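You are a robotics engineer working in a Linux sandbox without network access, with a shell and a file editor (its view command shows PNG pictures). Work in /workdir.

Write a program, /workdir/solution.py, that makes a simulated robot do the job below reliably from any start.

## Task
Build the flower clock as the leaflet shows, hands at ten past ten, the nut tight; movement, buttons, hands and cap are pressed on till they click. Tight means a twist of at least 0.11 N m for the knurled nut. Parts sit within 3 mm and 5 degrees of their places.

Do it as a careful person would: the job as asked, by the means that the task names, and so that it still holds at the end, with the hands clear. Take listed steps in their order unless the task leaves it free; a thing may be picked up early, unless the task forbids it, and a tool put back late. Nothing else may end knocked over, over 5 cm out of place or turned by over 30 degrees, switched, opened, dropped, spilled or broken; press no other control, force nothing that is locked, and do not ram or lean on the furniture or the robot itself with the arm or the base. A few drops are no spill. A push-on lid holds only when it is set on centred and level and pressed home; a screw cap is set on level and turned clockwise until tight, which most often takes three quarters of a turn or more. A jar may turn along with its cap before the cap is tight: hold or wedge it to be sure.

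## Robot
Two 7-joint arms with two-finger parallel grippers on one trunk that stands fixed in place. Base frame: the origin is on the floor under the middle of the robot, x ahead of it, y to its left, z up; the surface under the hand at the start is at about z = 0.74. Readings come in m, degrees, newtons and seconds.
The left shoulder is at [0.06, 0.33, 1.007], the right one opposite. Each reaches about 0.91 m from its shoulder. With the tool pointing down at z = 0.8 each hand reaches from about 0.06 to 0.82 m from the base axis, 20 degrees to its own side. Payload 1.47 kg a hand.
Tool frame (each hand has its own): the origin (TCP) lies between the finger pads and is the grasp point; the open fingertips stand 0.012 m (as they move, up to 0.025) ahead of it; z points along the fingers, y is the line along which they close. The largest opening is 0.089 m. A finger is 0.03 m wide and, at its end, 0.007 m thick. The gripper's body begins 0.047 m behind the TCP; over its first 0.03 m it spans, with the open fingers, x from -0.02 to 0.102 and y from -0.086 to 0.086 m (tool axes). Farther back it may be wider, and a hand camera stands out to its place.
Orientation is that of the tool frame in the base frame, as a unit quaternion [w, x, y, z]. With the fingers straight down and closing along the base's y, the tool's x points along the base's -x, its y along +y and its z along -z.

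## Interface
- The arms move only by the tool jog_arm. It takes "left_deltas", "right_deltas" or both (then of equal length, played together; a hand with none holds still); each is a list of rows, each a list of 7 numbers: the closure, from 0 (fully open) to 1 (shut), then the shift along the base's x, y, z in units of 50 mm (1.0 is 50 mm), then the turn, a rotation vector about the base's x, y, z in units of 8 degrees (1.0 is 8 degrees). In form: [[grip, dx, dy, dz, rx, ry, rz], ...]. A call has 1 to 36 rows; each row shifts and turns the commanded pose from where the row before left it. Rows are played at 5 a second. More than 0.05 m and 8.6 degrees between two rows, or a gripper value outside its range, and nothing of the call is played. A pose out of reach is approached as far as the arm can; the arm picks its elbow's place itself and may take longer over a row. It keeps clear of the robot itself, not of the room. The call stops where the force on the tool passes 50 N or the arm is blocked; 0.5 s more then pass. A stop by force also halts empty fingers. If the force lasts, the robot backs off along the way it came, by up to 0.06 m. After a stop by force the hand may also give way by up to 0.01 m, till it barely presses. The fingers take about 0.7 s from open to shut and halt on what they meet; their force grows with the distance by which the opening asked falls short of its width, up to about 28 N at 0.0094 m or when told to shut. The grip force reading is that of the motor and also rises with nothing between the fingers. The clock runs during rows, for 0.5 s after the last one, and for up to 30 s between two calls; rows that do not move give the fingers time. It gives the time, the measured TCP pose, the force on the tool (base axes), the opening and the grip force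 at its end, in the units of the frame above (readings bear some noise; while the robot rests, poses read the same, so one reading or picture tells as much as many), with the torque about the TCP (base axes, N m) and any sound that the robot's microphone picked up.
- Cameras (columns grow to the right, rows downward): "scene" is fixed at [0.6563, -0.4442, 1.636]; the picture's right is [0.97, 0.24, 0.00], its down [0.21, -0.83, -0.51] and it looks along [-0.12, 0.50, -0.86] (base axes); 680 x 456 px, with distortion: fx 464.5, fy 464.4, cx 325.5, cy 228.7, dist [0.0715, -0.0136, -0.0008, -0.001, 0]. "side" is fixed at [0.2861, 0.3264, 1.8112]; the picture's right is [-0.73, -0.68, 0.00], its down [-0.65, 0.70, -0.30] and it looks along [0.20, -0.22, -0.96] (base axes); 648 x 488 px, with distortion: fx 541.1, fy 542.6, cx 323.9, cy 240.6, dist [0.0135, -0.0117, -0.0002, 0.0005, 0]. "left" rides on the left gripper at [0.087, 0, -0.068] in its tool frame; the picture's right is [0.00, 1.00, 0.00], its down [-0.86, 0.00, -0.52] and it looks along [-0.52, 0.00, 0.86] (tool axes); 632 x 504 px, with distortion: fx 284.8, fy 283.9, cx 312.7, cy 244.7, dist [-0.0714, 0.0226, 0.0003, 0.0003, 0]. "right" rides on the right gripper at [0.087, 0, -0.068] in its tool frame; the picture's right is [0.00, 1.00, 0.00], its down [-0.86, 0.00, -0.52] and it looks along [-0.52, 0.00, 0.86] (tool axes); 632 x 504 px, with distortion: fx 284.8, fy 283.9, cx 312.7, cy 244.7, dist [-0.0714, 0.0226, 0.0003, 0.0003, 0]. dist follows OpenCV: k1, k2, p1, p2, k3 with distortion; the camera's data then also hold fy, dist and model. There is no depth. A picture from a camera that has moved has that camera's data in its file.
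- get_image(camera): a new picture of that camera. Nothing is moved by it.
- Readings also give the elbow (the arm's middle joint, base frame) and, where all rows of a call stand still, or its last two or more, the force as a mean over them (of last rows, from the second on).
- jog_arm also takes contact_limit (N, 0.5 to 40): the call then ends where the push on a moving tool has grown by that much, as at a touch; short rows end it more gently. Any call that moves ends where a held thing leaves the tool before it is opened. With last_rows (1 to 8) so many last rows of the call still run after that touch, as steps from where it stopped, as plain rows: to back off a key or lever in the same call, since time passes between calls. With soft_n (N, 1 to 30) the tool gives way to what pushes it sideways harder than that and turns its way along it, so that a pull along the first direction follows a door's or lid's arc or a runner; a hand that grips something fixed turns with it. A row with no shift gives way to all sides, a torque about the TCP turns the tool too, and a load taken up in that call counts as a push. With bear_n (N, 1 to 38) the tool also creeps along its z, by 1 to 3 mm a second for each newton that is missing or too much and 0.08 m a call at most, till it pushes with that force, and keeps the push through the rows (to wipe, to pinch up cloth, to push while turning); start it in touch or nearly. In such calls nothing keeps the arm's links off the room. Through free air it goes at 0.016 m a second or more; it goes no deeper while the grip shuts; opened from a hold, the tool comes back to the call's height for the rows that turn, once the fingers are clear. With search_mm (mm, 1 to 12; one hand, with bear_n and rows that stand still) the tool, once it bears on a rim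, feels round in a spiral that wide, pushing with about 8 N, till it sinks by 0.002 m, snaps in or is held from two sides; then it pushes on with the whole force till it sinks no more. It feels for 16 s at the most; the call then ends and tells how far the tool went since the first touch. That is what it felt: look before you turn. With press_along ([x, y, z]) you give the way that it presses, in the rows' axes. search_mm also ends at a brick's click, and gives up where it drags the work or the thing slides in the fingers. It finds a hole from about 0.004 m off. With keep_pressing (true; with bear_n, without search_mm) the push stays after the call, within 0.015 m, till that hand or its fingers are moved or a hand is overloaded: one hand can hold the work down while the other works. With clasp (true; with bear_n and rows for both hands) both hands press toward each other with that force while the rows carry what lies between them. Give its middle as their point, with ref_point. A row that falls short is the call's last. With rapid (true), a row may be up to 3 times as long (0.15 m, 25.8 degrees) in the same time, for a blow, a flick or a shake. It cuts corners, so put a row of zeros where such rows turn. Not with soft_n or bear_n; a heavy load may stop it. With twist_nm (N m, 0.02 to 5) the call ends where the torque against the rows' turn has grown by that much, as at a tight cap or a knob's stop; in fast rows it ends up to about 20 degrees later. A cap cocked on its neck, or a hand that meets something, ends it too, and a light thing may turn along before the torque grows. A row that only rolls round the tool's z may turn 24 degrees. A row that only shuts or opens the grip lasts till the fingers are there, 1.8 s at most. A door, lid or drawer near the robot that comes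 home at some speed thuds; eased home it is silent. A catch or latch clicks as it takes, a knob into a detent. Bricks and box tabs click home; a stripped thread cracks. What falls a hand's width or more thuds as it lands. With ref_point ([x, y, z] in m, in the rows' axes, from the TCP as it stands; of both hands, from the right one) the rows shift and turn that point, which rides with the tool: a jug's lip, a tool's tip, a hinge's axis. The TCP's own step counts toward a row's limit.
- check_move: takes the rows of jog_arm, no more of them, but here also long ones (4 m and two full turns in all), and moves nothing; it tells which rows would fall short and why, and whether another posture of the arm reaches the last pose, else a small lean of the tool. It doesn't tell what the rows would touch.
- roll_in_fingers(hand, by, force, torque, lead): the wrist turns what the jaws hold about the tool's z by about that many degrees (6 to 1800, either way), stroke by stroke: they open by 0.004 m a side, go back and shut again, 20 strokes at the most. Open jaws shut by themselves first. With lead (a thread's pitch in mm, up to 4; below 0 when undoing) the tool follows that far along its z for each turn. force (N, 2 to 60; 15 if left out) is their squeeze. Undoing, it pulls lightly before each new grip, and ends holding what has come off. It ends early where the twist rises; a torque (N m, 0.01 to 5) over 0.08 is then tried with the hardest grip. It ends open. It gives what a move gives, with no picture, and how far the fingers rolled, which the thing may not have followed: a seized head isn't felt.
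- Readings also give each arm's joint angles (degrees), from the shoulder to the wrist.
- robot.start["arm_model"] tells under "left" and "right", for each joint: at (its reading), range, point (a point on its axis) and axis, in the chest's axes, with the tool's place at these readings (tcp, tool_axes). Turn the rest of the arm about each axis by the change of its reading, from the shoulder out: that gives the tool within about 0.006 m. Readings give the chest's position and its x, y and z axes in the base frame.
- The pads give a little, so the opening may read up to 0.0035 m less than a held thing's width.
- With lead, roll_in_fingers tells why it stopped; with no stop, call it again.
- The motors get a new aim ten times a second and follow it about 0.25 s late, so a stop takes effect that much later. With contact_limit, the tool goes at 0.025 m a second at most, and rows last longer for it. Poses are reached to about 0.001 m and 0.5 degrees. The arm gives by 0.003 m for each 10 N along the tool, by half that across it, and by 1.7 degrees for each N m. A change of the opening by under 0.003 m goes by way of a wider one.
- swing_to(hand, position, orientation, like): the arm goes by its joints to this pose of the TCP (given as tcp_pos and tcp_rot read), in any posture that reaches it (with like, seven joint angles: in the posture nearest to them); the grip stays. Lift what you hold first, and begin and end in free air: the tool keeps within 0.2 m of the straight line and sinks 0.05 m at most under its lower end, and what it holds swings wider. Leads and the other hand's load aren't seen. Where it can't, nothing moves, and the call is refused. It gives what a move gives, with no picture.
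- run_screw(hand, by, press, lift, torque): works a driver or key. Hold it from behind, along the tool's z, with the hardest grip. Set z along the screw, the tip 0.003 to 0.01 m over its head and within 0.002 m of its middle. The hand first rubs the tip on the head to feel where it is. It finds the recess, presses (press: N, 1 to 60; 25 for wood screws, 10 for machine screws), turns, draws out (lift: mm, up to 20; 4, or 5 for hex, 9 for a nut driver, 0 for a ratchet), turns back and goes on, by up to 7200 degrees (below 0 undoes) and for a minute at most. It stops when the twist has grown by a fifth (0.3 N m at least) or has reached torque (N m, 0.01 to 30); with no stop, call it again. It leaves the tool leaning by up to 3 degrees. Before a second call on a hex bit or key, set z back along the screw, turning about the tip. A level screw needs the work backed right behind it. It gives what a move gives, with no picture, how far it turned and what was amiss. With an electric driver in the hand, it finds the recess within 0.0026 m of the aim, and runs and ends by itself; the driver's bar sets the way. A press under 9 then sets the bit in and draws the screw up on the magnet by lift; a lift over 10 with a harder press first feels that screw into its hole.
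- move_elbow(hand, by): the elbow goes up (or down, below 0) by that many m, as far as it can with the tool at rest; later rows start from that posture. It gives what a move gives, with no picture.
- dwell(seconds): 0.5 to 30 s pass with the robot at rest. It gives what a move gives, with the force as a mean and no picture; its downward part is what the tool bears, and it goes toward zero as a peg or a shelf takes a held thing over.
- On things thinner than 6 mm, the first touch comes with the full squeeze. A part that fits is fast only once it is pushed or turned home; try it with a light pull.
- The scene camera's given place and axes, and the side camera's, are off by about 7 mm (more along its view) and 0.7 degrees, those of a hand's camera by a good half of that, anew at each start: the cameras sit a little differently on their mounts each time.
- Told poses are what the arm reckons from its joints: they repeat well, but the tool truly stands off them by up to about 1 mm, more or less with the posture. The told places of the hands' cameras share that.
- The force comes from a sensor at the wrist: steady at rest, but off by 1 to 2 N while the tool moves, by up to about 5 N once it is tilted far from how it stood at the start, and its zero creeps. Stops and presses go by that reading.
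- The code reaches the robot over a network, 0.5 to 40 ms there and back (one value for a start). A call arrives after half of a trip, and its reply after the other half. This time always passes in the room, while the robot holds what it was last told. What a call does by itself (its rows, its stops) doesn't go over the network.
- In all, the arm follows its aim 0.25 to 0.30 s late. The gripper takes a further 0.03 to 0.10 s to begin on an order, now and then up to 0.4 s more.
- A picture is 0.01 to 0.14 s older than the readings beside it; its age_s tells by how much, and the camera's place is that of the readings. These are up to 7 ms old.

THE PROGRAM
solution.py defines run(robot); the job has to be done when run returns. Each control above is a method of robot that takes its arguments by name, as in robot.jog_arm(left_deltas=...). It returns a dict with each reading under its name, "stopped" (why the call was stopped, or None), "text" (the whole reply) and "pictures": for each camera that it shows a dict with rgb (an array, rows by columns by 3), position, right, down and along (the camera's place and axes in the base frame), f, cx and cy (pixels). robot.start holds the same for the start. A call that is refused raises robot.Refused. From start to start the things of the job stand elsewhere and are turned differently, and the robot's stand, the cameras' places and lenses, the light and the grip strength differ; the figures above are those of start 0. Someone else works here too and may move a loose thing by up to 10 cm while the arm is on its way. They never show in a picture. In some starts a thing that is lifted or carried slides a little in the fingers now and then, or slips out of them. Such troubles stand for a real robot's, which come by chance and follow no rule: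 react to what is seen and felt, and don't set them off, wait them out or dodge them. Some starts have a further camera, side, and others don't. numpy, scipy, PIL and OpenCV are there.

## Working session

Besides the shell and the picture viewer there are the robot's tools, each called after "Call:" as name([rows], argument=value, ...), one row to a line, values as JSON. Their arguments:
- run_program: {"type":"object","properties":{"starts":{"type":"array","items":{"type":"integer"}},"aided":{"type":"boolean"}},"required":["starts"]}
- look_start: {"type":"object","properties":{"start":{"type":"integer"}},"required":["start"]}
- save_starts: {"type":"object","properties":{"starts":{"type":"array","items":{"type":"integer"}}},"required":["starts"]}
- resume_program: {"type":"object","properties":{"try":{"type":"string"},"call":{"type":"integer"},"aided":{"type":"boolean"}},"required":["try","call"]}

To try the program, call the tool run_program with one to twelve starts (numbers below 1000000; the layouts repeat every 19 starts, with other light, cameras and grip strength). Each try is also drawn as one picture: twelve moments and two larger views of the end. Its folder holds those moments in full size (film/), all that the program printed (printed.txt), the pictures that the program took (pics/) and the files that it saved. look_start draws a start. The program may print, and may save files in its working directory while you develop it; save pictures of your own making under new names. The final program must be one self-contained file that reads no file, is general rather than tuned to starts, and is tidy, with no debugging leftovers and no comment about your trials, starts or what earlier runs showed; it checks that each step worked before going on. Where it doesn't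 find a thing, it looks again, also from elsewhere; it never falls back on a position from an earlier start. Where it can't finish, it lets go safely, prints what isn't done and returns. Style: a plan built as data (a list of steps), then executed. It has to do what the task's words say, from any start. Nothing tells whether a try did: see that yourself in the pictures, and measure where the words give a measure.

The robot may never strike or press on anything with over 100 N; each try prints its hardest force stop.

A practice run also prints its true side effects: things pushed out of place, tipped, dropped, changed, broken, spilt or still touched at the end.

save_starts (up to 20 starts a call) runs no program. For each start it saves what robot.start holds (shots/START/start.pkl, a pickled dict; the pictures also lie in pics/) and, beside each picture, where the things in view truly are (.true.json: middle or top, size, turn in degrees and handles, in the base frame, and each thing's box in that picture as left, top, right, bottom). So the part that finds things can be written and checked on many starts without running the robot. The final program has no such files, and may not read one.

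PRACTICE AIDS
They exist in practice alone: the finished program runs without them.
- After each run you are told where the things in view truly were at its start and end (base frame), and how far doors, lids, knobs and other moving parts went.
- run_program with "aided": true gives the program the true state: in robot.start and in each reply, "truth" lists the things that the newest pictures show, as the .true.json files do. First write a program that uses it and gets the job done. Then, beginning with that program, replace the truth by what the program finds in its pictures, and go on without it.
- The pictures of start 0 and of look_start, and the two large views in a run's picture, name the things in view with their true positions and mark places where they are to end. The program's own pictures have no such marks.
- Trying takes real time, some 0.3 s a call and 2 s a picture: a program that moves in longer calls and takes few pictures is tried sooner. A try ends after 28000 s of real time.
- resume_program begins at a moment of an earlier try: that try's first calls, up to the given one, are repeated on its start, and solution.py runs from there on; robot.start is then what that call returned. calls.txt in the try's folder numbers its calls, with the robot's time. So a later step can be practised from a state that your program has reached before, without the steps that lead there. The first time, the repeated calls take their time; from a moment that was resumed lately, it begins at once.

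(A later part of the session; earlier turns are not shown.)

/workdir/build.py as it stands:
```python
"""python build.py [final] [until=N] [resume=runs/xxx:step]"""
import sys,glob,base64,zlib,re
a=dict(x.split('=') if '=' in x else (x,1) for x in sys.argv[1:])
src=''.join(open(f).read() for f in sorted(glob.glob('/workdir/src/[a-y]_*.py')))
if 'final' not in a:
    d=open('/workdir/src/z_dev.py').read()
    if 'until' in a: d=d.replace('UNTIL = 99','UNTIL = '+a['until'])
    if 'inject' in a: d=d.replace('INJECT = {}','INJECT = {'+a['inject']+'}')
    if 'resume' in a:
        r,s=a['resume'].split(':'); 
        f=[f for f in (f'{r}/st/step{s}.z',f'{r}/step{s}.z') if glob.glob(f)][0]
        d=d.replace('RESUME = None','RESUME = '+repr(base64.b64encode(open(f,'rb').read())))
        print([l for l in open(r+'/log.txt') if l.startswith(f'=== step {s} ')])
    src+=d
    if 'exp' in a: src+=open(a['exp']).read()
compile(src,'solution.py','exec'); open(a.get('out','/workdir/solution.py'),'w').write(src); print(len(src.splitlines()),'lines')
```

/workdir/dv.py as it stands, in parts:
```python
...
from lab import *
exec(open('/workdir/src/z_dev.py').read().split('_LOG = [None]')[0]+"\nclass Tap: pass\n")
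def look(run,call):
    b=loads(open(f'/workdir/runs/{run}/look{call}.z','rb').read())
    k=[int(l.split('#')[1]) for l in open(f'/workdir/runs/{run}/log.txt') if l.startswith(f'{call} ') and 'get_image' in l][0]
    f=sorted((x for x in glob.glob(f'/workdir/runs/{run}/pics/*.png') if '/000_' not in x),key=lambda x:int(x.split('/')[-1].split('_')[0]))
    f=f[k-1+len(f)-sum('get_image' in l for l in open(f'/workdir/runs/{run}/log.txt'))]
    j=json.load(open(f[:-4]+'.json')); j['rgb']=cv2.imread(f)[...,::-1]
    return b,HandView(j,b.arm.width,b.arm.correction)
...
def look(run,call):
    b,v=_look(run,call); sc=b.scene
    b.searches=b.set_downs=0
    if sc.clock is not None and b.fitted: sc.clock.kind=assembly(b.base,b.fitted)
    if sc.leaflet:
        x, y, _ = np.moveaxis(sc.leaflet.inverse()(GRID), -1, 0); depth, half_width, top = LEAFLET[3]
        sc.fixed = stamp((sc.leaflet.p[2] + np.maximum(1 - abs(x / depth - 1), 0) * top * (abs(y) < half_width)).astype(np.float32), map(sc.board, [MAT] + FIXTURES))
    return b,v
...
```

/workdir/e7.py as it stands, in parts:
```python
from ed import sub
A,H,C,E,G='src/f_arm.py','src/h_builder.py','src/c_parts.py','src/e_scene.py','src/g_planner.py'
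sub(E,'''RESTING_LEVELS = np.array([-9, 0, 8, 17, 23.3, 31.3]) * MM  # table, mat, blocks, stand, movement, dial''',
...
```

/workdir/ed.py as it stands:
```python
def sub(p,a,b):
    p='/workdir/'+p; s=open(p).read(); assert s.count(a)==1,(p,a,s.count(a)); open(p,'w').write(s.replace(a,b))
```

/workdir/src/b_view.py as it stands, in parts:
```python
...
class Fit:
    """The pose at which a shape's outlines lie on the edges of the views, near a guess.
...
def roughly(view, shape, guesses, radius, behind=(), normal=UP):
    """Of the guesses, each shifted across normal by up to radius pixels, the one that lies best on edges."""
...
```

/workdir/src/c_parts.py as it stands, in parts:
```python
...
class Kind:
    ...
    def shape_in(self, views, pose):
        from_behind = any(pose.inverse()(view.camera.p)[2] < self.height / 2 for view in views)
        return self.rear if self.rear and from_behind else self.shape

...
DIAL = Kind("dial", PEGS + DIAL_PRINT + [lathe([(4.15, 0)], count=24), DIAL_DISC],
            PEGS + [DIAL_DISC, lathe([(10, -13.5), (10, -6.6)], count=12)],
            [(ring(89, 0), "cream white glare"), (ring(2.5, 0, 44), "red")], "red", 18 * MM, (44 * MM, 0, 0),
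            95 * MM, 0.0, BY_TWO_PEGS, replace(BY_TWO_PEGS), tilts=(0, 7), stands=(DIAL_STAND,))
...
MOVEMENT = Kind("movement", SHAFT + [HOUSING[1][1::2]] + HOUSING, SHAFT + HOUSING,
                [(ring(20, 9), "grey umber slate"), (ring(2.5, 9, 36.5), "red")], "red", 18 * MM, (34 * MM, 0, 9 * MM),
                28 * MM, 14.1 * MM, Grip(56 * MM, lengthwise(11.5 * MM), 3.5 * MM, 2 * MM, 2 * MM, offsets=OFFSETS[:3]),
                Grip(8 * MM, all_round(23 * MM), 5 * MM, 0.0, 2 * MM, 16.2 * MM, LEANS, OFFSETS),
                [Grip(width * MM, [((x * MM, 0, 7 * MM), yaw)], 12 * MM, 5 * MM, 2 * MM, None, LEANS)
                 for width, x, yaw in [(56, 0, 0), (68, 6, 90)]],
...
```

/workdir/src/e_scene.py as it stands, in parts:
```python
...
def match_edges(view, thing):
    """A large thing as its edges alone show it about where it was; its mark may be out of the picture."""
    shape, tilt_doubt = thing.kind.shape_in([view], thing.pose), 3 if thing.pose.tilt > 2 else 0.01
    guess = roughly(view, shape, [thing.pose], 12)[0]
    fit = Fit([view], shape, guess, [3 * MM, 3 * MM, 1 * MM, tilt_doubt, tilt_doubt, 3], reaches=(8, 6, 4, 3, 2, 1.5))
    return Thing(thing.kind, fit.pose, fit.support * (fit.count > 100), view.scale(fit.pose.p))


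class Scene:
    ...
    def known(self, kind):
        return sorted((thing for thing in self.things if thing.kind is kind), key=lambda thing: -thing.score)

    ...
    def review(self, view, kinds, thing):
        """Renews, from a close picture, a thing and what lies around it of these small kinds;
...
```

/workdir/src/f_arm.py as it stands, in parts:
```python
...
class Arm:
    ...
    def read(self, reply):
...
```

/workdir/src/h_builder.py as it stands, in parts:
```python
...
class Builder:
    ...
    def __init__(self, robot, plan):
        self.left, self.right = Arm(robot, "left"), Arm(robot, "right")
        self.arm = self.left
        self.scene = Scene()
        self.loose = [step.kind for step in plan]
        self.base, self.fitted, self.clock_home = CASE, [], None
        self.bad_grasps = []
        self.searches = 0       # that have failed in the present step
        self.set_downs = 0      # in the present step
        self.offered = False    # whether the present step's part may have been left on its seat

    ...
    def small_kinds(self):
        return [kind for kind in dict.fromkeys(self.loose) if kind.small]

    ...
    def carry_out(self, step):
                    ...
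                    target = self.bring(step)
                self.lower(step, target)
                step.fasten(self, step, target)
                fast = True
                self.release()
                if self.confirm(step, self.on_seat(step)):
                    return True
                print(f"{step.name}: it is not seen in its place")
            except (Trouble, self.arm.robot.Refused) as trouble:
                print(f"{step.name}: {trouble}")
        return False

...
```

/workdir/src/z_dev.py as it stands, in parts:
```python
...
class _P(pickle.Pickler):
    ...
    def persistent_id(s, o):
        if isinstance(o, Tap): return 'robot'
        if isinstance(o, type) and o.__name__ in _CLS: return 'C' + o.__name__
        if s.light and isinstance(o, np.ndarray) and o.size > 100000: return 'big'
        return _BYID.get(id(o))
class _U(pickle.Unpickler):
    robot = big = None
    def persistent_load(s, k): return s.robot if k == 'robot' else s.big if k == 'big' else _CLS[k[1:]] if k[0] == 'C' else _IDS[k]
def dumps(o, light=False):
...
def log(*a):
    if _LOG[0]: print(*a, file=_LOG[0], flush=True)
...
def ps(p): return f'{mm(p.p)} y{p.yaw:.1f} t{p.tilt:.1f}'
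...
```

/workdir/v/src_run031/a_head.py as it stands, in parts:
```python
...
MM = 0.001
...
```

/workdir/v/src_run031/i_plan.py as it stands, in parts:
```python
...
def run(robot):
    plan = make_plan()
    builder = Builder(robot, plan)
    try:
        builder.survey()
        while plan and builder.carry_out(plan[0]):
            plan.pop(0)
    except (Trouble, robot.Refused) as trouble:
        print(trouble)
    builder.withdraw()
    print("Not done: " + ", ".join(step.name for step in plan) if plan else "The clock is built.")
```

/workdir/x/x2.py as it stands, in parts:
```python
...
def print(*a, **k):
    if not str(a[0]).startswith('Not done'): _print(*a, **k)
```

```bash
cd /workdir && cat > /tmp/e.py <<'EOF'
from ed import sub
H,I='src/h_builder.py','src/i_plan.py'
sub(H,'''        self.bad_grasps = []
''','''        self.bad_grasps = []
        self.mishaps = (Trouble, robot.Refused, ValueError, cv2.error)     # the last two: a picture that fits nothing
''')
t=open(H).read().replace('except (Trouble, self.arm.robot.Refused) as','except self.mishaps as'); open(H,'w').write(t)
sub(I,"except (Trouble, robot.Refused) as","except builder.mishaps as")
sub('src/z_dev.py',"        if isinstance(o, Tap): return 'robot'\n","        if isinstance(o, Tap): return 'robot'\n        if isinstance(o, tuple) and o[:1] and o[0] is Trouble: return 'mishaps'\n")
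sub('src/z_dev.py',"return s.robot if k == 'robot' else","return (Trouble, getattr(s.robot, 'Refused', Trouble), ValueError, cv2.error) if k == 'mishaps' else s.robot if k == 'robot' else")
EOF
PYTHONPATH=. python /tmp/e.py; cat > t92.py <<'EOF'
from dv import *
cases=[]
for f in sorted(glob.glob('runs/03[01]_*/log.txt')):
    L=open(f).read().split('\n')
    for i,l in enumerate(L):
        if 'inspect ' in l and '-> None' in l and ('dial' in l or 'movement' in l): cases.append((f.split('/')[1],int(L[i-1].split()[0]),DIAL if 'dial' in l else MOVEMENT))
for run,c,k in cases:
    b,v=look(run,c); t=b.scene.known(k)[0]; m=match_edges(v,t); r=b.scene.review(v,b.small_kinds(),t)
    print(run,c,k.name,ps(t.pose),'->',ps(m.pose),round(m.score,2),bool(r))
EOF
python t92.py; python build.py && (python fake.py 3 2>&1 | tail -3)
```

```text
030_start51 25 movement (598.7 -160.1 748.4) y104.1 t0.0 -> (594.1 -160.8 750.0) y97.2 t0.0 0.23 False
030_start51 160 dial (603.0 319.8 779.5) y35.2 t0.0 -> (602.7 319.1 779.5) y35.1 t0.0 0.99 True
030_start51 192 dial (593.4 73.3 791.7) y2.8 t23.1 -> (595.8 72.6 791.5) y2.7 t23.4 0.96 True
030_start51 199 dial (593.6 73.5 791.6) y2.8 t23.0 -> (595.6 72.9 791.5) y2.7 t23.4 0.95 True
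030_start51 248 dial (591.5 20.6 781.6) y-1.4 t0.0 -> (593.7 19.9 781.3) y-1.5 t0.0 0.97 True
030_start51 255 dial (591.4 20.6 781.4) y-1.4 t0.0 -> (593.6 19.8 781.6) y-1.5 t0.0 0.96 True
030_start51 362 dial (596.6 160.2 771.4) y-1.0 t9.5 -> (596.5 160.9 770.4) y-1.0 t9.4 0.99 True
030_start51 407 dial (613.3 174.8 769.1) y46.3 t9.3 -> (615.9 174.6 770.0) y46.3 t9.3 1.0 True
030_start51 411 dial (616.1 174.2 770.6) y46.2 t9.3 -> (615.9 174.6 770.1) y46.3 t9.3 0.99 True
030_start51 458 dial (598.7 270.3 779.6) y35.0 t6.7 -> (601.6 269.5 779.3) y35.6 t8.5 0.99 True
030_start51 478 dial (601.0 319.8 782.0) y30.0 t0.0 -> (600.7 320.2 779.2) y30.6 t0.0 0.99 True
030_start51 484 dial (600.2 320.1 778.6) y30.6 t0.0 -> (600.7 320.3 779.4) y30.6 t0.0 1.0 True
030_start53 91 dial (500.9 418.9 779.5) y34.9 t0.0 -> (501.0 419.0 779.4) y34.9 t0.0 0.99 True
031_start56 64 dial (600.6 319.4 779.5) y35.1 t0.0 -> (600.7 318.9 779.4) y35.0 t0.0 0.99 True
031_start61 25 movement (670.8 -83.3 749.1) y-164.4 t0.0 -> (668.7 -85.4 747.0) y-164.4 t0.0 0.79 True
031_start61 30 movement (672.0 -84.8 749.0) y-164.4 t0.0 -> (671.3 -84.6 749.6) y-164.2 t0.0 0.72 False
031_start61 34 movement (670.9 -84.4 749.0) y-164.3 t0.0 -> (671.7 -84.4 750.6) y-164.4 t0.0 0.83 True
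031_start61 133 dial (600.9 371.5 779.3) y35.1 t0.0 -> (600.9 371.3 779.6) y35.0 t0.0 0.99 True
031_start64 68 dial (602.5 321.5 779.7) y35.1 t0.0 -> (602.6 321.3 779.6) y35.1 t0.0 0.99 True
031_start68 25 movement (886.2 -275.6 740.0) y127.7 t0.0 -> (885.9 -276.0 739.0) y127.9 t0.0 0.84 True
2134 lines
The clock is built.
sim 721s real 65s cpu 66s calls 487 pics 109 0:38 1:42 2:20 3:36 4:124 5:25 6:25 7:31 8:25 9:52 10:40 11:24 12:24 13:34 14:27 15:27 16:17 17:30 18:28 19:15
fast 16 thread -0.08
```

```bash
cd /workdir && cat > /tmp/e.py <<'EOF'
from ed import sub
sub('src/e_scene.py','''    shape, tilt_doubt = thing.kind.shape_in([view], thing.pose), 3 if thing.pose.tilt > 2 else 0.01
    guess = roughly(view, shape, [thing.pose], 12)[0]
    fit = Fit([view], shape, guess, [3 * MM, 3 * MM, 1 * MM, tilt_doubt, tilt_doubt, 3], reaches=(8, 6, 4, 3, 2, 1.5))
''','''    shape = thing.kind.shape_in([view], thing.pose)
    spread = [3 * MM, 3 * MM] + ([1 * MM, 3, 3, 3] if thing.pose.tilt > 2 else [0.2 * MM, 0.01, 0.01, 3])
    fit = Fit([view], shape, roughly(view, shape, [thing.pose], 12)[0], spread, reaches=(8, 6, 4, 3, 2, 1.5))
''')
EOF
PYTHONPATH=. python /tmp/e.py; python t92.py | cut -c1-140; python build.py inject=4:.5,17:.3,18:.3,19:.7,0:.3,2:.3
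```

```text
030_start51 25 movement (598.7 -160.1 748.4) y104.1 t0.0 -> (594.4 -161.3 748.5) y97.5 t0.0 0.18 False
030_start51 160 dial (603.0 319.8 779.5) y35.2 t0.0 -> (602.7 319.1 779.5) y35.1 t0.0 0.99 True
030_start51 192 dial (593.4 73.3 791.7) y2.8 t23.1 -> (595.8 72.6 791.5) y2.7 t23.4 0.96 True
030_start51 199 dial (593.6 73.5 791.6) y2.8 t23.0 -> (595.6 72.9 791.5) y2.7 t23.4 0.95 True
030_start51 248 dial (591.5 20.6 781.6) y-1.4 t0.0 -> (593.7 19.9 781.3) y-1.5 t0.0 0.97 True
030_start51 255 dial (591.4 20.6 781.4) y-1.4 t0.0 -> (593.6 19.8 781.6) y-1.5 t0.0 0.96 True
030_start51 362 dial (596.6 160.2 771.4) y-1.0 t9.5 -> (596.5 160.9 770.4) y-1.0 t9.4 0.99 True
030_start51 407 dial (613.3 174.8 769.1) y46.3 t9.3 -> (615.9 174.6 770.0) y46.3 t9.3 1.0 True
030_start51 411 dial (616.1 174.2 770.6) y46.2 t9.3 -> (615.9 174.6 770.1) y46.3 t9.3 0.99 True
030_start51 458 dial (598.7 270.3 779.6) y35.0 t6.7 -> (601.6 269.5 779.3) y35.6 t8.5 0.99 True
030_start51 478 dial (601.0 319.8 782.0) y30.0 t0.0 -> (600.7 320.3 779.4) y30.6 t0.0 0.97 True
030_start51 484 dial (600.2 320.1 778.6) y30.6 t0.0 -> (600.7 320.3 779.4) y30.6 t0.0 0.99 True
030_start53 91 dial (500.9 418.9 779.5) y34.9 t0.0 -> (501.0 419.0 779.4) y34.9 t0.0 0.99 True
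031_start56 64 dial (600.6 319.4 779.5) y35.1 t0.0 -> (600.7 318.9 779.4) y35.0 t0.0 0.99 True
031_start61 25 movement (670.8 -83.3 749.1) y-164.4 t0.0 -> (669.8 -85.1 748.8) y-163.9 t0.0 0.68 False
031_start61 30 movement (672.0 -84.8 749.0) y-164.4 t0.0 -> (671.1 -84.7 749.2) y-164.2 t0.0 0.72 False
031_start61 34 movement (670.9 -84.4 749.0) y-164.3 t0.0 -> (670.9 -84.7 749.3) y-165.3 t0.0 0.77 True
031_start61 133 dial (600.9 371.5 779.3) y35.1 t0.0 -> (600.9 371.3 779.6) y35.0 t0.0 0.99 True
031_start64 68 dial (602.5 321.5 779.7) y35.1 t0.0 -> (602.6 321.3 779.6) y35.1 t0.0 0.99 True
031_start68 25 movement (886.2 -275.6 740.0) y127.7 t0.0 -> (885.9 -276.0 739.9) y127.9 t0.0 0.87 True
2134 lines
```

```bash
cd /workdir; ls; ls runs | tail -5; wc -l src/*.py; cat build.py
```

```text
L
__pycache__
audit.py
build.py
dev.py
dims.py
dv.py
e1.py
e2.py
e3.py
e4.py
e5.py
e6.py
e7.py
e8.py
e9.py
ed.py
fake.py
fitdev.py
geo.py
lab.py
mont.py
pics
runs
shots
solution.py
src
start0
t1.py
t10.py
t11.py
t12.py
t13.py
t14.py
t15.py
t16.py
t17.py
t18.py
t19.py
t2.py
t20.py
t21.py
t22.py
t23.py
t24.py
t25.py
t26.py
t27.py
t28.py
t29.py
t3.py
t30.py
t31.py
t32.py
t33.py
t34.py
t4.py
t40.py
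t41.py
t42.py
t43.py
t5.py
t50.py
t51.py
t52.py
t53.py
t54.py
t55.py
t56.py
t57.py
t58.py
t59.py
t6.py
t60.py
t61.py
t62.py
t63.py
t7.py
t70.py
t71.py
t72.py
t73.py
t74.py
t75.py
t8.py
t80.py
t81.py
t82.py
t83.py
t84.py
t85.py
t86.py
t87.py
t88.py
t89.py
t9.py
t90.py
t91.py
t92.py
v
x
031_start61
031_start62
031_start63
031_start64
031_start68
   104 src/a_head.py
   214 src/b_view.py
   185 src/c_parts.py
    73 src/d_gripper.py
   378 src/e_scene.py
   223 src/f_arm.py
   163 src/g_planner.py
   606 src/h_builder.py
    48 src/i_plan.py
   140 src/z_dev.py
  2134 total
"""python build.py [final] [until=N] [resume=runs/xxx:step]"""
import sys,glob,base64,zlib,re
a=dict(x.split('=') if '=' in x else (x,1) for x in sys.argv[1:])
src=''.join(open(f).read() for f in sorted(glob.glob('/workdir/src/[a-y]_*.py')))
if 'final' not in a:
    d=open('/workdir/src/z_dev.py').read()
    if 'until' in a: d=d.replace('UNTIL = 99','UNTIL = '+a['until'])
    if 'inject' in a: d=d.replace('INJECT = {}','INJECT = {'+a['inject']+'}')
    if 'resume' in a:
        r,s=a['resume'].split(':'); 
        f=[f for f in (f'{r}/st/step{s}.z',f'{r}/step{s}.z') if glob.glob(f)][0]
        d=d.replace('RESUME = None','RESUME = '+repr(base64.b64encode(open(f,'rb').read())))
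        print([l for l in open(r+'/log.txt') if l.startswith(f'=== step {s} ')])
    src+=d
    if 'exp' in a: src+=open(a['exp']).read()
compile(src,'solution.py','exec'); open(a.get('out','/workdir/solution.py'),'w').write(src); print(len(src.splitlines()),'lines')
```

```bash
cd /workdir; cat src/a_head.py src/b_view.py
```

```text
"""Builds the flower clock: movement, washers, dial, nut, twelve buttons, two hands and the cap.

Every part is found with the hand cameras by fitting its known shape to the edges in the pictures.
The job is a list of steps (make_plan); each step is carried out, checked and, if need be, repeated.
Lengths are in metres, angles in degrees, forces in newtons.
"""
import copy
import itertools
import re
from dataclasses import dataclass, replace
from functools import cached_property

import cv2
import numpy as np
from scipy.spatial.transform import Rotation

MM = 0.001
UP = np.array([0.0, 0.0, 1.0])


# ---------------------------------------------------------------- geometry

def unit(v):
    v = np.asarray(v, float)
    return v / max(np.linalg.norm(v), 1e-12)


def wrap(angle):
    return (angle + 180.0) % 360.0 - 180.0


def heading(angle):
    return np.array([np.cos(np.radians(angle)), np.sin(np.radians(angle)), 0.0])


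def azimuth(v):
    return float(np.degrees(np.arctan2(v[1], v[0])))


def flat(v):
    return float(np.hypot(v[0], v[1]))


def turn(rotation_vector):
    return cv2.Rodrigues(np.radians(np.asarray(rotation_vector, float)))[0]


def turn_of(matrix):
    return Rotation.from_matrix(matrix).as_rotvec(degrees=True)


class Pose:
    """A rigid frame: origin p, axes in the columns of R."""

    def __init__(self, p=(0, 0, 0), R=None):
        self.p = np.array(p, float)
        self.R = np.eye(3) if R is None else np.array(R, float)

    @classmethod
    def level(cls, p, yaw=0.0):
        return cls(p, turn(UP * yaw))

    def __call__(self, points):
        return np.asarray(points, float) @ self.R.T + self.p

    def __mul__(self, other):
        return Pose(self(other.p), self.R @ other.R)

    def inverse(self):
        return Pose(-self.R.T @ self.p, self.R.T)

    def shifted(self, by):
        return Pose(self.p + by, self.R)

    def nudged(self, step):
        """Shifted by step[:3] and turned about its origin by step[3:], both in the outer axes."""
        return Pose(self.p + step[:3], turn(step[3:]) @ self.R)

    def levelled(self):
        """Set upright by the shortest turn."""
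        return Pose(self.p, turn(unit(np.cross(self.R[:, 2], UP)) * self.tilt) @ self.R)

    @property
    def yaw(self):
        return azimuth(self.R[:, 0])

    @property
    def tilt(self):
        return float(np.degrees(np.arccos(np.clip(self.R[2, 2], -1, 1))))


def circle(radius, z=0.0, centre=(0, 0), count=72):
    a = np.linspace(0, 2 * np.pi, count, endpoint=False)
    return np.c_[centre[0] + radius * np.cos(a), centre[1] + radius * np.sin(a), np.full(count, z)]


def lathe(profile, centre=(0, 0), count=72):
    """Points of a round body; profile lists (radius, height) in mm."""
    return np.vstack([circle(r * MM, z * MM, centre, count) for r, z in profile])


def box(xs, ys, zs):
    """Corners of a box whose bounds are given in mm."""
    return np.array([(x, y, z) for x in xs for y in ys for z in zs]) * MM


# ---------------------------------------------------------------- pictures

MAT_RGB = np.array([85.0, 115.0, 99.0])
COLOURS = {  # ranges of hue, saturation and value, in a picture scaled so that the mat has MAT_RGB
    "mat": (138, 168, 0.16, 0.5, 0.1, 9), "dark": (0, 360, 0, 0.16, 0, 0.44),
    "red": (-10, 11, 0.4, 1, 0.25, 9), "wood": (22, 34, 0.3, 0.65, 0.2, 9),
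    "brass": (35, 52, 0.42, 1, 0.15, 9), "yellow": (39, 66, 0.28, 1, 0.2, 9),
    "purple": (252, 295, 0.13, 1, 0.15, 9), "pink": (322, 358, 0.12, 0.4, 0.35, 9),
    "blue": (192, 230, 0.15, 1, 0.2, 9), "brown": (6, 23, 0.14, 0.45, 0.15, 0.65),
    "green": (100, 136, 0.16, 0.6, 0.15, 0.7), "cream": (20, 80, 0.055, 0.25, 0.45, 9),
    "glare": (0, 360, 0, 0.4, 0.9, 9), "white": (0, 360, 0, 0.17, 0.55, 9),
    "pansy": (-70, 33, 0.18, 0.55, 0.2, 9), "slate": (195, 320, 0.04, 0.25, 0.25, 9),
    "rose": (300, 348, 0.2, 1, 0.2, 9), "umber": (-40, 70, 0, 0.38, 0, 0.33),
    "chestnut": (10, 26, 0.3, 0.62, 0.05, 0.34), "grey": (0, 360, 0, 0.17, 0, 9),
}


class View:
    """One picture with the pose of its camera, and a mask of what is hidden in it."""

    def __init__(self, picture, correction=Pose()):
        self.rgb = np.ascontiguousarray(picture["rgb"])
        u, _, vt = np.linalg.svd(np.array([picture["right"], picture["down"], picture["along"]]).T)
        self.told = Pose(picture["position"], u @ vt)
        self.camera = self.told * correction
        self.focal = np.array([picture["f"], picture.get("fy", picture["f"])])
        self.centre = np.array([picture["cx"], picture["cy"]])
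        self.distortion = np.array(picture.get("dist", np.zeros(5)), float)
        self.smooth = cv2.GaussianBlur(self.rgb.astype(np.float32), (0, 0), 0.7)
        self.hidden = np.zeros(self.rgb.shape[:2], np.uint8)
        self.colour_masks = {}

    @cached_property
    def hsv(self):
        hue, saturation, value = cv2.split(cv2.cvtColor(self.smooth[::4, ::4] / 255, cv2.COLOR_RGB2HSV))
        mat = self.smooth[::4, ::4][(abs(hue - 147) < 33) & (saturation > 0.17) & (value > 0.15)]
        gain = MAT_RGB / np.median(mat, axis=0) if len(mat) > 150 else 1.0
        return cv2.cvtColor((self.smooth * gain / 255).astype(np.float32), cv2.COLOR_RGB2HSV)

    @cached_property
    def gradient(self):
        shade = np.log(self.smooth + 25)
        return np.dstack([cv2.Sobel(shade, cv2.CV_32F, dx, 1 - dx) / 8 for dx in (1, 0)])

    def coloured(self, names):
        """A mask of the pixels that have one of the colours, given as words."""
        if names not in self.colour_masks:
            mask = ((self.smooth.min(2) > 235) & ("glare" in names)).astype(np.uint8)
            for name in names.split():
                low, high = np.array(COLOURS[name][::2], float), np.array(COLOURS[name][1::2], float)
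                mask |= cv2.inRange(self.hsv, low, high) | cv2.inRange(self.hsv, low + (360, 0, 0), high + (360, 0, 0))
            self.colour_masks[names] = mask & 1
        return self.colour_masks[names]

    def scale(self, point):
        """Pixels per metre at a point."""
        return self.focal[0] / max((point - self.camera.p) @ self.camera.R[:, 2], 0.02)

    def project(self, points):
        """Pixels of points; those behind the camera or far to its side land outside the picture."""
        q = (np.asarray(points, float) - self.camera.p) @ self.camera.R
        depth = np.maximum(q[..., 2], 1e-3)
        x, y = q[..., 0] / depth, q[..., 1] / depth
        k1, k2, p1, p2, k3 = self.distortion
        r = np.minimum(x * x + y * y, 3.0)
        bent = [x * k + 2 * p1 * x * y + p2 * (r + 2 * x * x), y * k + p1 * (r + 2 * y * y) + 2 * p2 * x * y]
        return np.clip(np.stack(bent, -1), -20, 20) * self.focal + self.centre

    def on_plane(self, pixel, point, normal=UP):
        """Where a pixel's ray meets the plane through a point."""
        plain = (np.array(pixel, float).reshape(1, 1, 2) - self.centre) / self.focal
        ray = self.camera.R @ np.append(cv2.undistortPoints(plain, np.eye(3), self.distortion), 1.0)
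        return self.camera.p + ray * ((point - self.camera.p) @ normal) / (ray @ normal)

    def shows(self, pixels, hidden=None):
        """Which of the pixels lie inside the picture and are not hidden."""
        hidden = self.hidden if hidden is None else hidden
        column, row = np.moveaxis(np.round(pixels).astype(int), -1, 0)
        inside = (column > 3) & (row > 3) & (column < hidden.shape[1] - 4) & (row < hidden.shape[0] - 4)
        return inside & (hidden[row * inside, column * inside] == 0)

    def cover(self, mask, solid, margin):
        """Marks in mask what a convex solid hides, widened by margin pixels."""
        hull = cv2.convexHull(np.round(self.project(solid) * 8).astype(np.int32))
        cv2.fillConvexPoly(mask, hull, 1, shift=3)
        cv2.polylines(mask, [hull], True, 1, 2 * margin + 1, shift=3)

    def mask(self, solids, margin=0):
        mask = np.zeros_like(self.hidden)
        for solid in solids:
            self.cover(mask, solid, margin)
        return mask

    def outline(self, solids, behind=()):
        """Points on the outlines of convex solids (listed from front to back) that are not hidden
        behind other solids, their pixels, and the outward normals there."""
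        hidden = self.hidden | self.mask(behind, 2)
        found = [(np.zeros((0, 3)), np.zeros((0, 2)), np.zeros((0, 2)))]
        for solid in solids:
            q = (solid - self.camera.p) @ self.camera.R
            if q[:, 2].min() < 0.02:
                continue
            plain = (q[:, :2] / q[:, 2:] * self.focal).astype(np.float32)
            a = cv2.convexHull(plain, returnPoints=False).ravel()
            b = np.roll(a, -1)
            lengths = np.maximum(np.linalg.norm(plain[b] - plain[a], axis=1), 1e-6)
            ends = np.cumsum(lengths)
            count = int(np.clip(ends[-1] / 2, 8, 300))
            along = (np.arange(count) + 0.5) * ends[-1] / count
            k = np.minimum(np.searchsorted(ends, along), len(a) - 1)
            side = solid[b[k]] - solid[a[k]]
            points = solid[b[k]] - side * ((ends[k] - along) / lengths[k])[:, None]
            pixels = self.project(points)
            tangents = self.project(points + 0.01 * side) - pixels
            normals = tangents[:, ::-1] * [1, -1] / np.maximum(np.linalg.norm(tangents, axis=1), 1e-9)[:, None]
            seen = self.shows(pixels, hidden)
            found.append((points[seen], pixels[seen], normals[seen]))
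            self.cover(hidden, solid, 1)
        return [np.vstack(column) for column in zip(*found)]

    def edges(self, pixels, normals, reach):
        """Along each normal: the distance to the likeliest edge, its contrast, and whether it gets brighter."""
        t = np.arange(-reach - 1.5, reach + 1.6, 0.5)
        profile = sample(self.smooth, pixels[:, None] + normals[:, None] * t[:, None], cv2.INTER_CUBIC)
        change = profile[:, 2:] - profile[:, :-2]
        slope, t = np.linalg.norm(change, axis=2), t[1:-1]
        peak = (slope[:, 1:-1] >= slope[:, :-2]) & (slope[:, 1:-1] >= slope[:, 2:])
        merit = peak * np.sqrt(slope[:, 1:-1]) * np.exp(-(t[1:-1] / reach) ** 2)
        i, k = np.arange(len(pixels)), merit.argmax(1) + 1
        before, top, after = slope[i, k - 1], slope[i, k], slope[i, k + 1]
        distance = t[k] + np.clip(0.25 * (before - after) / np.minimum(before - 2 * top + after, -1e-6), -0.5, 0.5)
        return distance, top * (merit.max(1) > 0), np.sign(change[i, k].sum(1))

    def best_shift(self, pixels, normals, radius):
        """The shift of an outline, up to radius pixels, that lays most of it on edges; and how much (0 to 1)."""
        every = slice(None, None, 1 + len(pixels) // 160)
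        pixels, normals = pixels[every], normals[every].astype(np.float32)
        steps = np.arange(-radius, radius + 1)
        shifts = np.stack(np.meshgrid(steps, steps), -1).reshape(-1, 2)
        moved = np.clip(np.round(pixels).astype(int) + shifts[:, None], 0, np.array(self.hidden.shape[::-1]) - 1)
        g = self.gradient[moved[..., 1], moved[..., 0]]
        across = np.linalg.norm(g[..., :3] * normals[:, :1] + g[..., 3:] * normals[:, 1:], axis=2)
        along = np.linalg.norm(g[..., :3] * normals[:, 1:] - g[..., 3:] * normals[:, :1], axis=2)
        excess = np.maximum(across - 1.5 * along, 0)
        score = (excess / (excess + 0.06)).mean(1)
        best = np.argmax(score * (1 - 0.1 * (shifts ** 2).sum(1) / max(radius, 1) ** 2))
        return shifts[best], float(score[best])


def sample(image, pixels, how=cv2.INTER_LINEAR):
    pixels = np.asarray(pixels, np.float32)
    return cv2.remap(image, pixels[..., 0], pixels[..., 1], how, borderMode=cv2.BORDER_REPLICATE)


class Fit:
    """The pose at which a shape's outlines lie on the edges of the views, near a guess.

    spread gives the guess's doubt: three lengths and three angles along the given axes.
    support is the share of the visible outline that found an edge, count its number of points.
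    """

    def __init__(self, views, shape, guess, spread, axes=np.eye(3), behind=(), reaches=(4, 3, 2, 2, 1.5)):
        scale = np.zeros((7, 7))
        scale[:3, :3], scale[3:6, 3:6], scale[6, 6] = axes * spread[:3], axes * spread[3:], 0.3
        state = np.zeros(7)
        self.pose, self.support, self.count, self.bloom = guess, 0.0, 0, 0.0
        for reach in reaches:
            rows, misses, weights = self.measure(views, [self.pose(solid) for solid in shape], behind, reach)
            if len(misses) < 8:
                self.support = 0.0
                return
            slope = rows @ scale
            misses = misses + slope[:, :6] @ state[:6]
            for _ in range(5):
                w = weights / (1 + ((misses - slope @ state) / (0.25 * reach)) ** 2) / 0.6 ** 2
                normal = slope.T @ (slope * w[:, None]) + np.eye(7)
                state = np.linalg.solve(normal, slope.T @ (w * misses))
            self.pose = guess.nudged((scale @ state)[:6])
            self.support = float(np.mean((np.abs(misses - slope @ state) < 0.8) & (weights > 0.2)))
            self.count, self.bloom = len(misses), state[6] * scale[6, 6]

    def measure(self, views, solids, behind, reach):
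        """For each outline point: how a shift, a turn and the bloom of bright areas move it across
        the outline, how far the edge lies from it, and how much that edge counts."""
        rows, misses, weights = [np.zeros((0, 7))], [np.zeros(0)], [np.zeros(0)]
        for view in views:
            points, pixels, normals = view.outline(solids, behind)
            if len(points) == 0:
                continue
            distance, contrast, brighter = view.edges(pixels, normals, reach)
            shift = np.stack([((view.project(points + 1e-5 * e) - pixels) * normals).sum(1) / 1e-5
                              for e in np.eye(3)], 1)
            rows.append(np.c_[shift, np.radians(np.cross(points - self.pose.p, shift)), -brighter])
            misses.append(distance)
            weights.append(np.clip((contrast - 2) / 12, 0, 1))
        return np.vstack(rows), np.concatenate(misses), np.concatenate(weights)


def roughly(view, shape, guesses, radius, behind=(), normal=UP):
    """Of the guesses, each shifted across normal by up to radius pixels, the one that lies best on edges."""
    best, best_score = guesses[0], 0.0
    for guess in guesses:
        points, pixels, normals = view.outline([guess(solid) for solid in shape], behind)
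        if len(points) < 8:
            continue
        shift, score = view.best_shift(pixels, normals, radius)
        if score > best_score:
            middle = points.mean(0)
            moved = view.on_plane(view.project(middle) + shift, middle, normal)
            best, best_score = guess.shifted(moved - middle), score
    return best, best_score
```

```bash
cd /workdir; cat src/c_parts.py src/d_gripper.py
```

```text
# ---------------------------------------------------------------- the board and the parts

# The work board; its origin is the middle of the mat, x points to the rail.
BOARD_THICKNESS = 9 * MM
MAT = box((-160, 160), (-420, 420), (0,))
RAIL = box((151, 159), (-420, 420), (0, 22))
DIAL_STAND = Pose((0, 0.3, 30.5 * MM))
WASHER_STANDS = (Pose((-0.12, 0.145, 8 * MM)), Pose((-0.06, 0.145, 8 * MM)))
FIXTURES = [RAIL, lathe([(52, 0), (52, 17)], DIAL_STAND.p),
            *(stand(box((-16, 16), (-5, 5), (-8, 0))) for stand in WASHER_STANDS),
            *(box((40, 135), (y - 4, y + 4), (0, 8)) for y in (-275, -310))]
WORK_AREA = np.array([(-0.29, -0.58), (0.40, 0.50)])
# The leaflet is a tent card; its origin is the middle of its front edge.
LEAFLET = np.array([(x, y, z) for x, z in [(0, 0), (165, 270), (330, 0)] for y in (-215, 215)]) * MM


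@dataclass(eq=False)
class Grip:
    """A way to hold a part."""
    width: float
    sites: list                 # (point between the pads, the tool's yaw), in the part's frame
    bite: float                 # how far the fingertips should reach past that point ...
    least_bite: float           # ... and how far they must
    clearance: float            # between the fingertips and what lies under them
    floor: float = None         # a height on the part that they must also clear
    leans: tuple = (0,)
    offsets: tuple = (0,)       # of that point along the tool's x, in mm
    gentle: bool = False
    by_faces: bool = False      # of a round part that lies on its side
    by_corners: bool = False    # of the pads, with the tool leaning and touching the ground
    play: float = 6 * MM        # between each open finger and the part


@dataclass(eq=False)
class Kind:
    """What a part looks like and how it is held. Its origin is the middle of its underside;
    the dial's lies in its face."""
    name: str
    shape: list                 # convex solids and printed patches whose outlines show, from front to back
    body: list                  # convex solids that fill it
    paint: list                 # (points on its top, the colours they have)
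    mark: str                   # the colour by which it is first spotted ...
    mark_size: float            # ... the length of that spot ...
    mark_at: tuple              # ... and its place on the part
    radius: float
    height: float
    grip: Grip = None           # for fitting it
    carry: Grip = None          # for bringing it to a better place
    edgewise: tuple = ()        # for when it lies on an edge
    flatwise: tuple = ()        # for when it lies too flat for the fingertips
    round: bool = False
    rear: list = None           # its shape as it shows from behind, if that differs
    tilts: tuple = ()           # at which it may come to rest after a fall
    swivel: int = 0             # how far it may turn unawares, when it is held by a round hub
    stands: tuple = ()          # the places on the board where alone it may be put down

    @property
    def small(self):
        return self.radius < 20 * MM

    @cached_property
    def main(self):
        """Points on its largest solid."""
        solid = max(self.body, key=lambda solid: np.ptp(solid, axis=0).max())
        return solid[::1 + len(solid) // 24]

    @property
    def tumbles(self):
        return 90 in self.tilts

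    @cached_property
    def attitudes(self):
        """The turns in which it may lie after a fall."""
        return [turn(UP * direction) @ turn((0, tilt, 0)) @ turn(UP * yaw) for tilt in self.tilts
                for direction in range(0, 360, 360 if tilt == 0 else 24 if self.round else 60 if tilt < 90 else 12)
                for yaw in range(0, 1 if self.round else 360, 90 if tilt >= 90 else 10)]

    def shape_in(self, views, pose):
        from_behind = any(pose.inverse()(view.camera.p)[2] < self.height / 2 for view in views)
        return self.rear if self.rear and from_behind else self.shape

    def swivelled(self, pose):
        return [pose * Pose.level((0, 0, 0), yaw) for yaw in range(-self.swivel, self.swivel + 1, 3)]


def on_dial(hour, radius, z=0.0):
    """A point at an hour mark, in the dial's frame (x toward twelve, z up from the face)."""
    return heading(-30.0 * hour) * radius + UP * z


def ring(radius, z, x=0.0):
    return circle(radius * MM, z * MM, (x * MM, 0), 16)


def all_round(z):
    return [(UP * z, yaw) for yaw in range(0, 360, 15)]


def lengthwise(z):
    return [(UP * z, 180), (UP * z, 0)]


LEANS, OFFSETS = (0, 12, 24, 36, 48, -12, -22), (0, 5, -5, 9, -9)
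BRASSY = "brass yellow glare"


def round_part(name, profile, hole, paint, mark, tips):
    """A turned part, gripped with the fingertips tips mm above its underside."""
    radius, height = max(r for r, _ in profile) * MM, profile[-1][1] * MM
    body, thick = [lathe(profile, count=36)], height > 5 * MM
    grip = Grip(2 * radius, all_round(height / 2), height / 2 - tips * MM, -1 * MM, 2.5 * MM, 0.0, LEANS[:3], OFFSETS)
    if not thick:
        grip = replace(grip, least_bite=2.2 * MM, clearance=1.5 * MM, floor=None, leans=(0,), gentle=True)
    carry = replace(grip, clearance=0.8 * MM, floor=None, leans=LEANS)
    pinch = replace(grip, bite=1.5 * MM, least_bite=1 * MM, clearance=-0.75 * MM, leans=(45,), offsets=(-15,),
                    by_corners=True, play=3 * MM)
    kind = Kind(name, ([lathe([(hole, height / MM)], count=24)] if hole else []) + body, body,
                [(ring(r, height / MM), colours) for r, colours in paint], mark, 2 * radius, (0, 0, 0.8 * height),
                radius, height, grip, carry, [replace(carry, width=height, by_faces=True)],
                round=True, tilts=(0, 25, 47, 69, 90, 115))
    return kind if thick else replace(kind, flatwise=[pinch], tilts=(12, 25), stands=WASHER_STANDS)


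def button(colour, flower_radius, flower):
    kind = round_part(colour + " button", [(11.9, 0), (11.9, 9.2), (11.6, 9.9), (10.9, 10.2)], 0,
                      [(10.4, colour + " glare"), (flower_radius, flower)], colour, 3)
    kind.shape.insert(0, lathe([(11.6, 9.9)], count=36))
    return kind


def clock_hand(name, colour, hole, blade):
    length, hub = blade[-1][0], lathe([(7.05, 0), (7.05, 4.8)], count=32)
    outline = np.array([(x, side * y, 2.5) for x, y in blade for side in (1, -1)]) * MM
    paint = [(box(np.linspace(0.3, 0.7, 6) * length, (-2, 2), (2.5,)), colour), (ring(4.8, 4.8), colour + " dark")]
    grip = Grip(14.1 * MM, lengthwise(2.4 * MM), 4 * MM, 0.0, 0.8 * MM, 0.0, offsets=OFFSETS[:3])
    return Kind(name, [lathe([(hole, 4.8)], count=16), hub[32:], outline, hub], [hub, outline], paint, colour,
                length * MM, (0.38 * length * MM, 0, 3 * MM), 7.05 * MM, 4.8 * MM, grip, replace(grip, leans=LEANS),
                tilts=(8, 20), swivel=15)


PEG_CIRCLE = 72 * MM
PEGS = [lathe([(3, 0), (3, 2.8), (2.1, 3.7)], on_dial(hour, PEG_CIRCLE), 16) for hour in range(12)]
DIAL_PRINT = [np.array([(56, 0, 0), (38, 8, 0), (38, -8, 0)]) * MM] + [
    Pose.level((0, 0, 0), 30 * hour)(box((47, 55), (-0.8, 0.8), (0,))) for hour in range(1, 12)]
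DIAL_DISC = lathe([(95, 0), (95, -6.6)], count=144)
BY_TWO_PEGS = Grip(78 * MM, [(on_dial(hour, 62.35 * MM, 2 * MM), -30 * hour) for hour in range(12)],
                   4 * MM, 0.0, 0.0, 0.0, offsets=(8,), play=3.5 * MM)
DIAL = Kind("dial", PEGS + DIAL_PRINT + [lathe([(4.15, 0)], count=24), DIAL_DISC],
            PEGS + [DIAL_DISC, lathe([(10, -13.5), (10, -6.6)], count=12)],
            [(ring(89, 0), "cream white glare"), (ring(2.5, 0, 44), "red")], "red", 18 * MM, (44 * MM, 0, 0),
            95 * MM, 0.0, BY_TWO_PEGS, replace(BY_TWO_PEGS), tilts=(0, 7), stands=(DIAL_STAND,))

FRAME = box((-33.85, 33.85), (-33.85, 33.85), (13.4,))
CASE_RIM = [lathe([(70.1, 25)], count=16), lathe([(78, 0), (78, 25)], count=144)]
HANGER = [lathe([(6, 1.8)], (110.2 * MM, 0), 24), lathe([(10.95, 1.8)], (110.2 * MM, 0), 36),
          box((78, 99), (-6.7, 6.7), (1.8,))]
CASE = Kind("case", [box((28.65, 33.85), (-9, 9), (13.4,)), box((-28.65, 28.65), (-28.65, 28.65), (13.4,)), FRAME,
                     box((66, 76.5), (-12.9, 12.9), (25,))] + CASE_RIM + HANGER,
            [lathe([(78, 8)], count=24), FRAME] + HANGER + [
                Pose.level((0, 0, 0), yaw)(box((69, 78), (-15, 15), (0, 25))) for yaw in np.arange(0, 360, 22.5)],
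            [(ring(74, 25), "wood"), (ring(8.5, 1.8, 110.2), BRASSY)], "wood", 156 * MM, (0, 0, 15 * MM),
            78 * MM, 25 * MM)

SHAFT = [lathe([(r, low), (r, high)], count=16)
         for r, low, high in [(1, 45.5, 49.8), (1.6, 40, 45.5), (2.3, 30, 40), (4, 14.1, 29.3)]]
HOUSING = [box((28, 40), (-8, 8), (0, 12)), box((-28, 28), (-28, 28), (0, 14.1))]
MOVEMENT = Kind("movement", SHAFT + [HOUSING[1][1::2]] + HOUSING, SHAFT + HOUSING,
                [(ring(20, 9), "grey umber slate"), (ring(2.5, 9, 36.5), "red")], "red", 18 * MM, (34 * MM, 0, 9 * MM),
                28 * MM, 14.1 * MM, Grip(56 * MM, lengthwise(11.5 * MM), 3.5 * MM, 2 * MM, 2 * MM, offsets=OFFSETS[:3]),
                Grip(8 * MM, all_round(23 * MM), 5 * MM, 0.0, 2 * MM, 16.2 * MM, LEANS, OFFSETS),
                [Grip(width * MM, [((x * MM, 0, 7 * MM), yaw)], 12 * MM, 5 * MM, 2 * MM, None, LEANS)
                 for width, x, yaw in [(56, 0, 0), (68, 6, 90)]],
                rear=HOUSING[::-1] + SHAFT[::-1], tilts=(10, 25, 90, 128))

RUBBER_WASHER = round_part("rubber washer", [(13, 0), (13, 1.8)], 4.33, [(8, "dark umber")], "dark umber", -5)
BRASS_WASHER = round_part("brass washer", [(11, 0), (11, 1.6)], 4.33, [(7.5, BRASSY)], "brass yellow", -3)
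NUT = round_part("nut", [(12.37, 0), (12.37, 8)], 4.05, [(6.5, BRASSY)], "brass yellow", 2.5)
NUT.grip = replace(NUT.grip, leans=(0,), offsets=(0,))
CAP = round_part("cap", [(6.3, 0), (6.3, 8), (5.85, 9.15), (4.8, 9.6)], 0, [(3, BRASSY)], "brass yellow", 3)
BUTTONS = [button("purple", 1.6, "cream yellow brass wood"), button("yellow", 5, "pansy"),
           button("pink", 2.5, "slate"), button("blue", 4.5, "rose")]
HOUR_HAND = clock_hand("hour hand", "brown chestnut", 2.49, [(7, 2.95), (16, 6.95), (25.9, 5.6), (40.1, 0)])
MINUTE_HAND = clock_hand("minute hand", "green", 1.86, [(7, 2.6), (22.9, 5.46), (36.7, 4.36), (56.2, 0)])


# ---------------------------------------------------------------- the gripper

OPEN = 88.8 * MM
CAMERA_MOUNT = Pose((0.0864, 0, -0.068), turn((0, -31.12, 0)) @ turn((0, 0, 90)))


def tip_reach(width):
    """How far the fingertips stand ahead of the TCP; they swing forward as they close."""
    return 55 * MM * np.cos(np.arcsin((35.465 * MM - (OPEN - width) / 2) / (55 * MM))) - 30.04 * MM


def pointing_down(yaw, lean=0.0):
    """Tool axes with the camera looking toward yaw; a positive lean raises the camera's side."""
    return turn(UP * yaw) @ turn((0, 180 + lean, 0))


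def slab(half_width, ys, zs, corner):
    """A plate across y with rounded corners; sizes in mm."""
    arc = [(corner * (np.cos(a) - 1), corner * (np.sin(a) - 1)) for a in np.radians([0, 22.5, 45, 67.5, 90])]
    return np.array([(side * (half_width + x), y, end) for side in (1, -1) for y in ys
                     for x, z in arc for end in (zs[0] - z, zs[1] + z)]) * MM


FINGER = [slab(14.85, (0.05, 1.7), (-40.7, -1.35), 3.5), slab(16.87, (1.7, 6.07), (-41.7, -1.67), 3.7),
          box((-9.1, 9.1), (6.07, 12.8), (-46, -13.4))]


def both_sides(solids, width):
    return [(solid + (0.3 * MM, width / 2, tip_reach(width))) * (1, side, 1) for side in (1, -1) for solid in solids]


def linkage(width):
    """Solids, in the tool's frame, that enclose what the hand's camera sees behind the fingers."""
    knuckle = box((-16, 17), (4, 19), (-41, -52)) + (0, width / 2, tip_reach(width))
    link = np.vstack([knuckle, box((-16, 17), (9, 66), (-58, -62))])
    return [link, link * (1, -1, 1), box((-20, 20), (-70, 70), (-45, -60))]


class HandView(View):
    """A picture from a hand's camera, with the tool's pose and with the fingers masked."""

    def __init__(self, picture, width, correction=None):
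        super().__init__(picture, correction or Pose())
        self.picture, self.width = picture, width
        self.tool = self.told * CAMERA_MOUNT.inverse()
        gripper = both_sides(FINGER, width) + linkage(width)
        self.hidden = self.mask([self.tool(solid) for solid in gripper], 2 if correction else 16)

    def unmasked(self):
        """For a held part, which lies in front of the fingers."""
        view = copy.copy(self)
        view.hidden = np.zeros_like(self.hidden)
        return view


def camera_correction(view, level):
    """Where a hand's camera truly sits, relative to its told place, or None if the fingers are unclear.

    The seen pose of a level thing gives the camera's tilt; the open fingers give the rest.
    """
    view.camera = Pose(view.camera.p, turn(np.degrees(np.cross(level.R[:, 2], UP))) @ view.camera.R)
    fingers, along = both_sides(FINGER, view.width), view.camera.R[:, 2]
    view.hidden = view.mask([view.tool(solid) for solid in linkage(view.width)], 12)
    guesses = [view.tool.shifted(along * depth * MM) for depth in range(-14, 15, 2)]
    seen = roughly(view, fingers, guesses, 24, normal=along)[0]
    for rim in (9, 5, 5):
        inside = cv2.erode(view.mask([seen(solid) for solid in fingers]), np.ones((rim, rim), np.uint8))
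        view.hidden = inside | view.mask([seen(solid) for solid in linkage(view.width)], 2)
        fit = Fit([view], fingers, Pose(seen.p, view.tool.R), [3 * MM] * 3 + [0.01, 0.01, 0.5])
        seen = fit.pose
    return view.told.inverse() * view.tool * seen.inverse() * view.camera if fit.support > 0.7 else None
```

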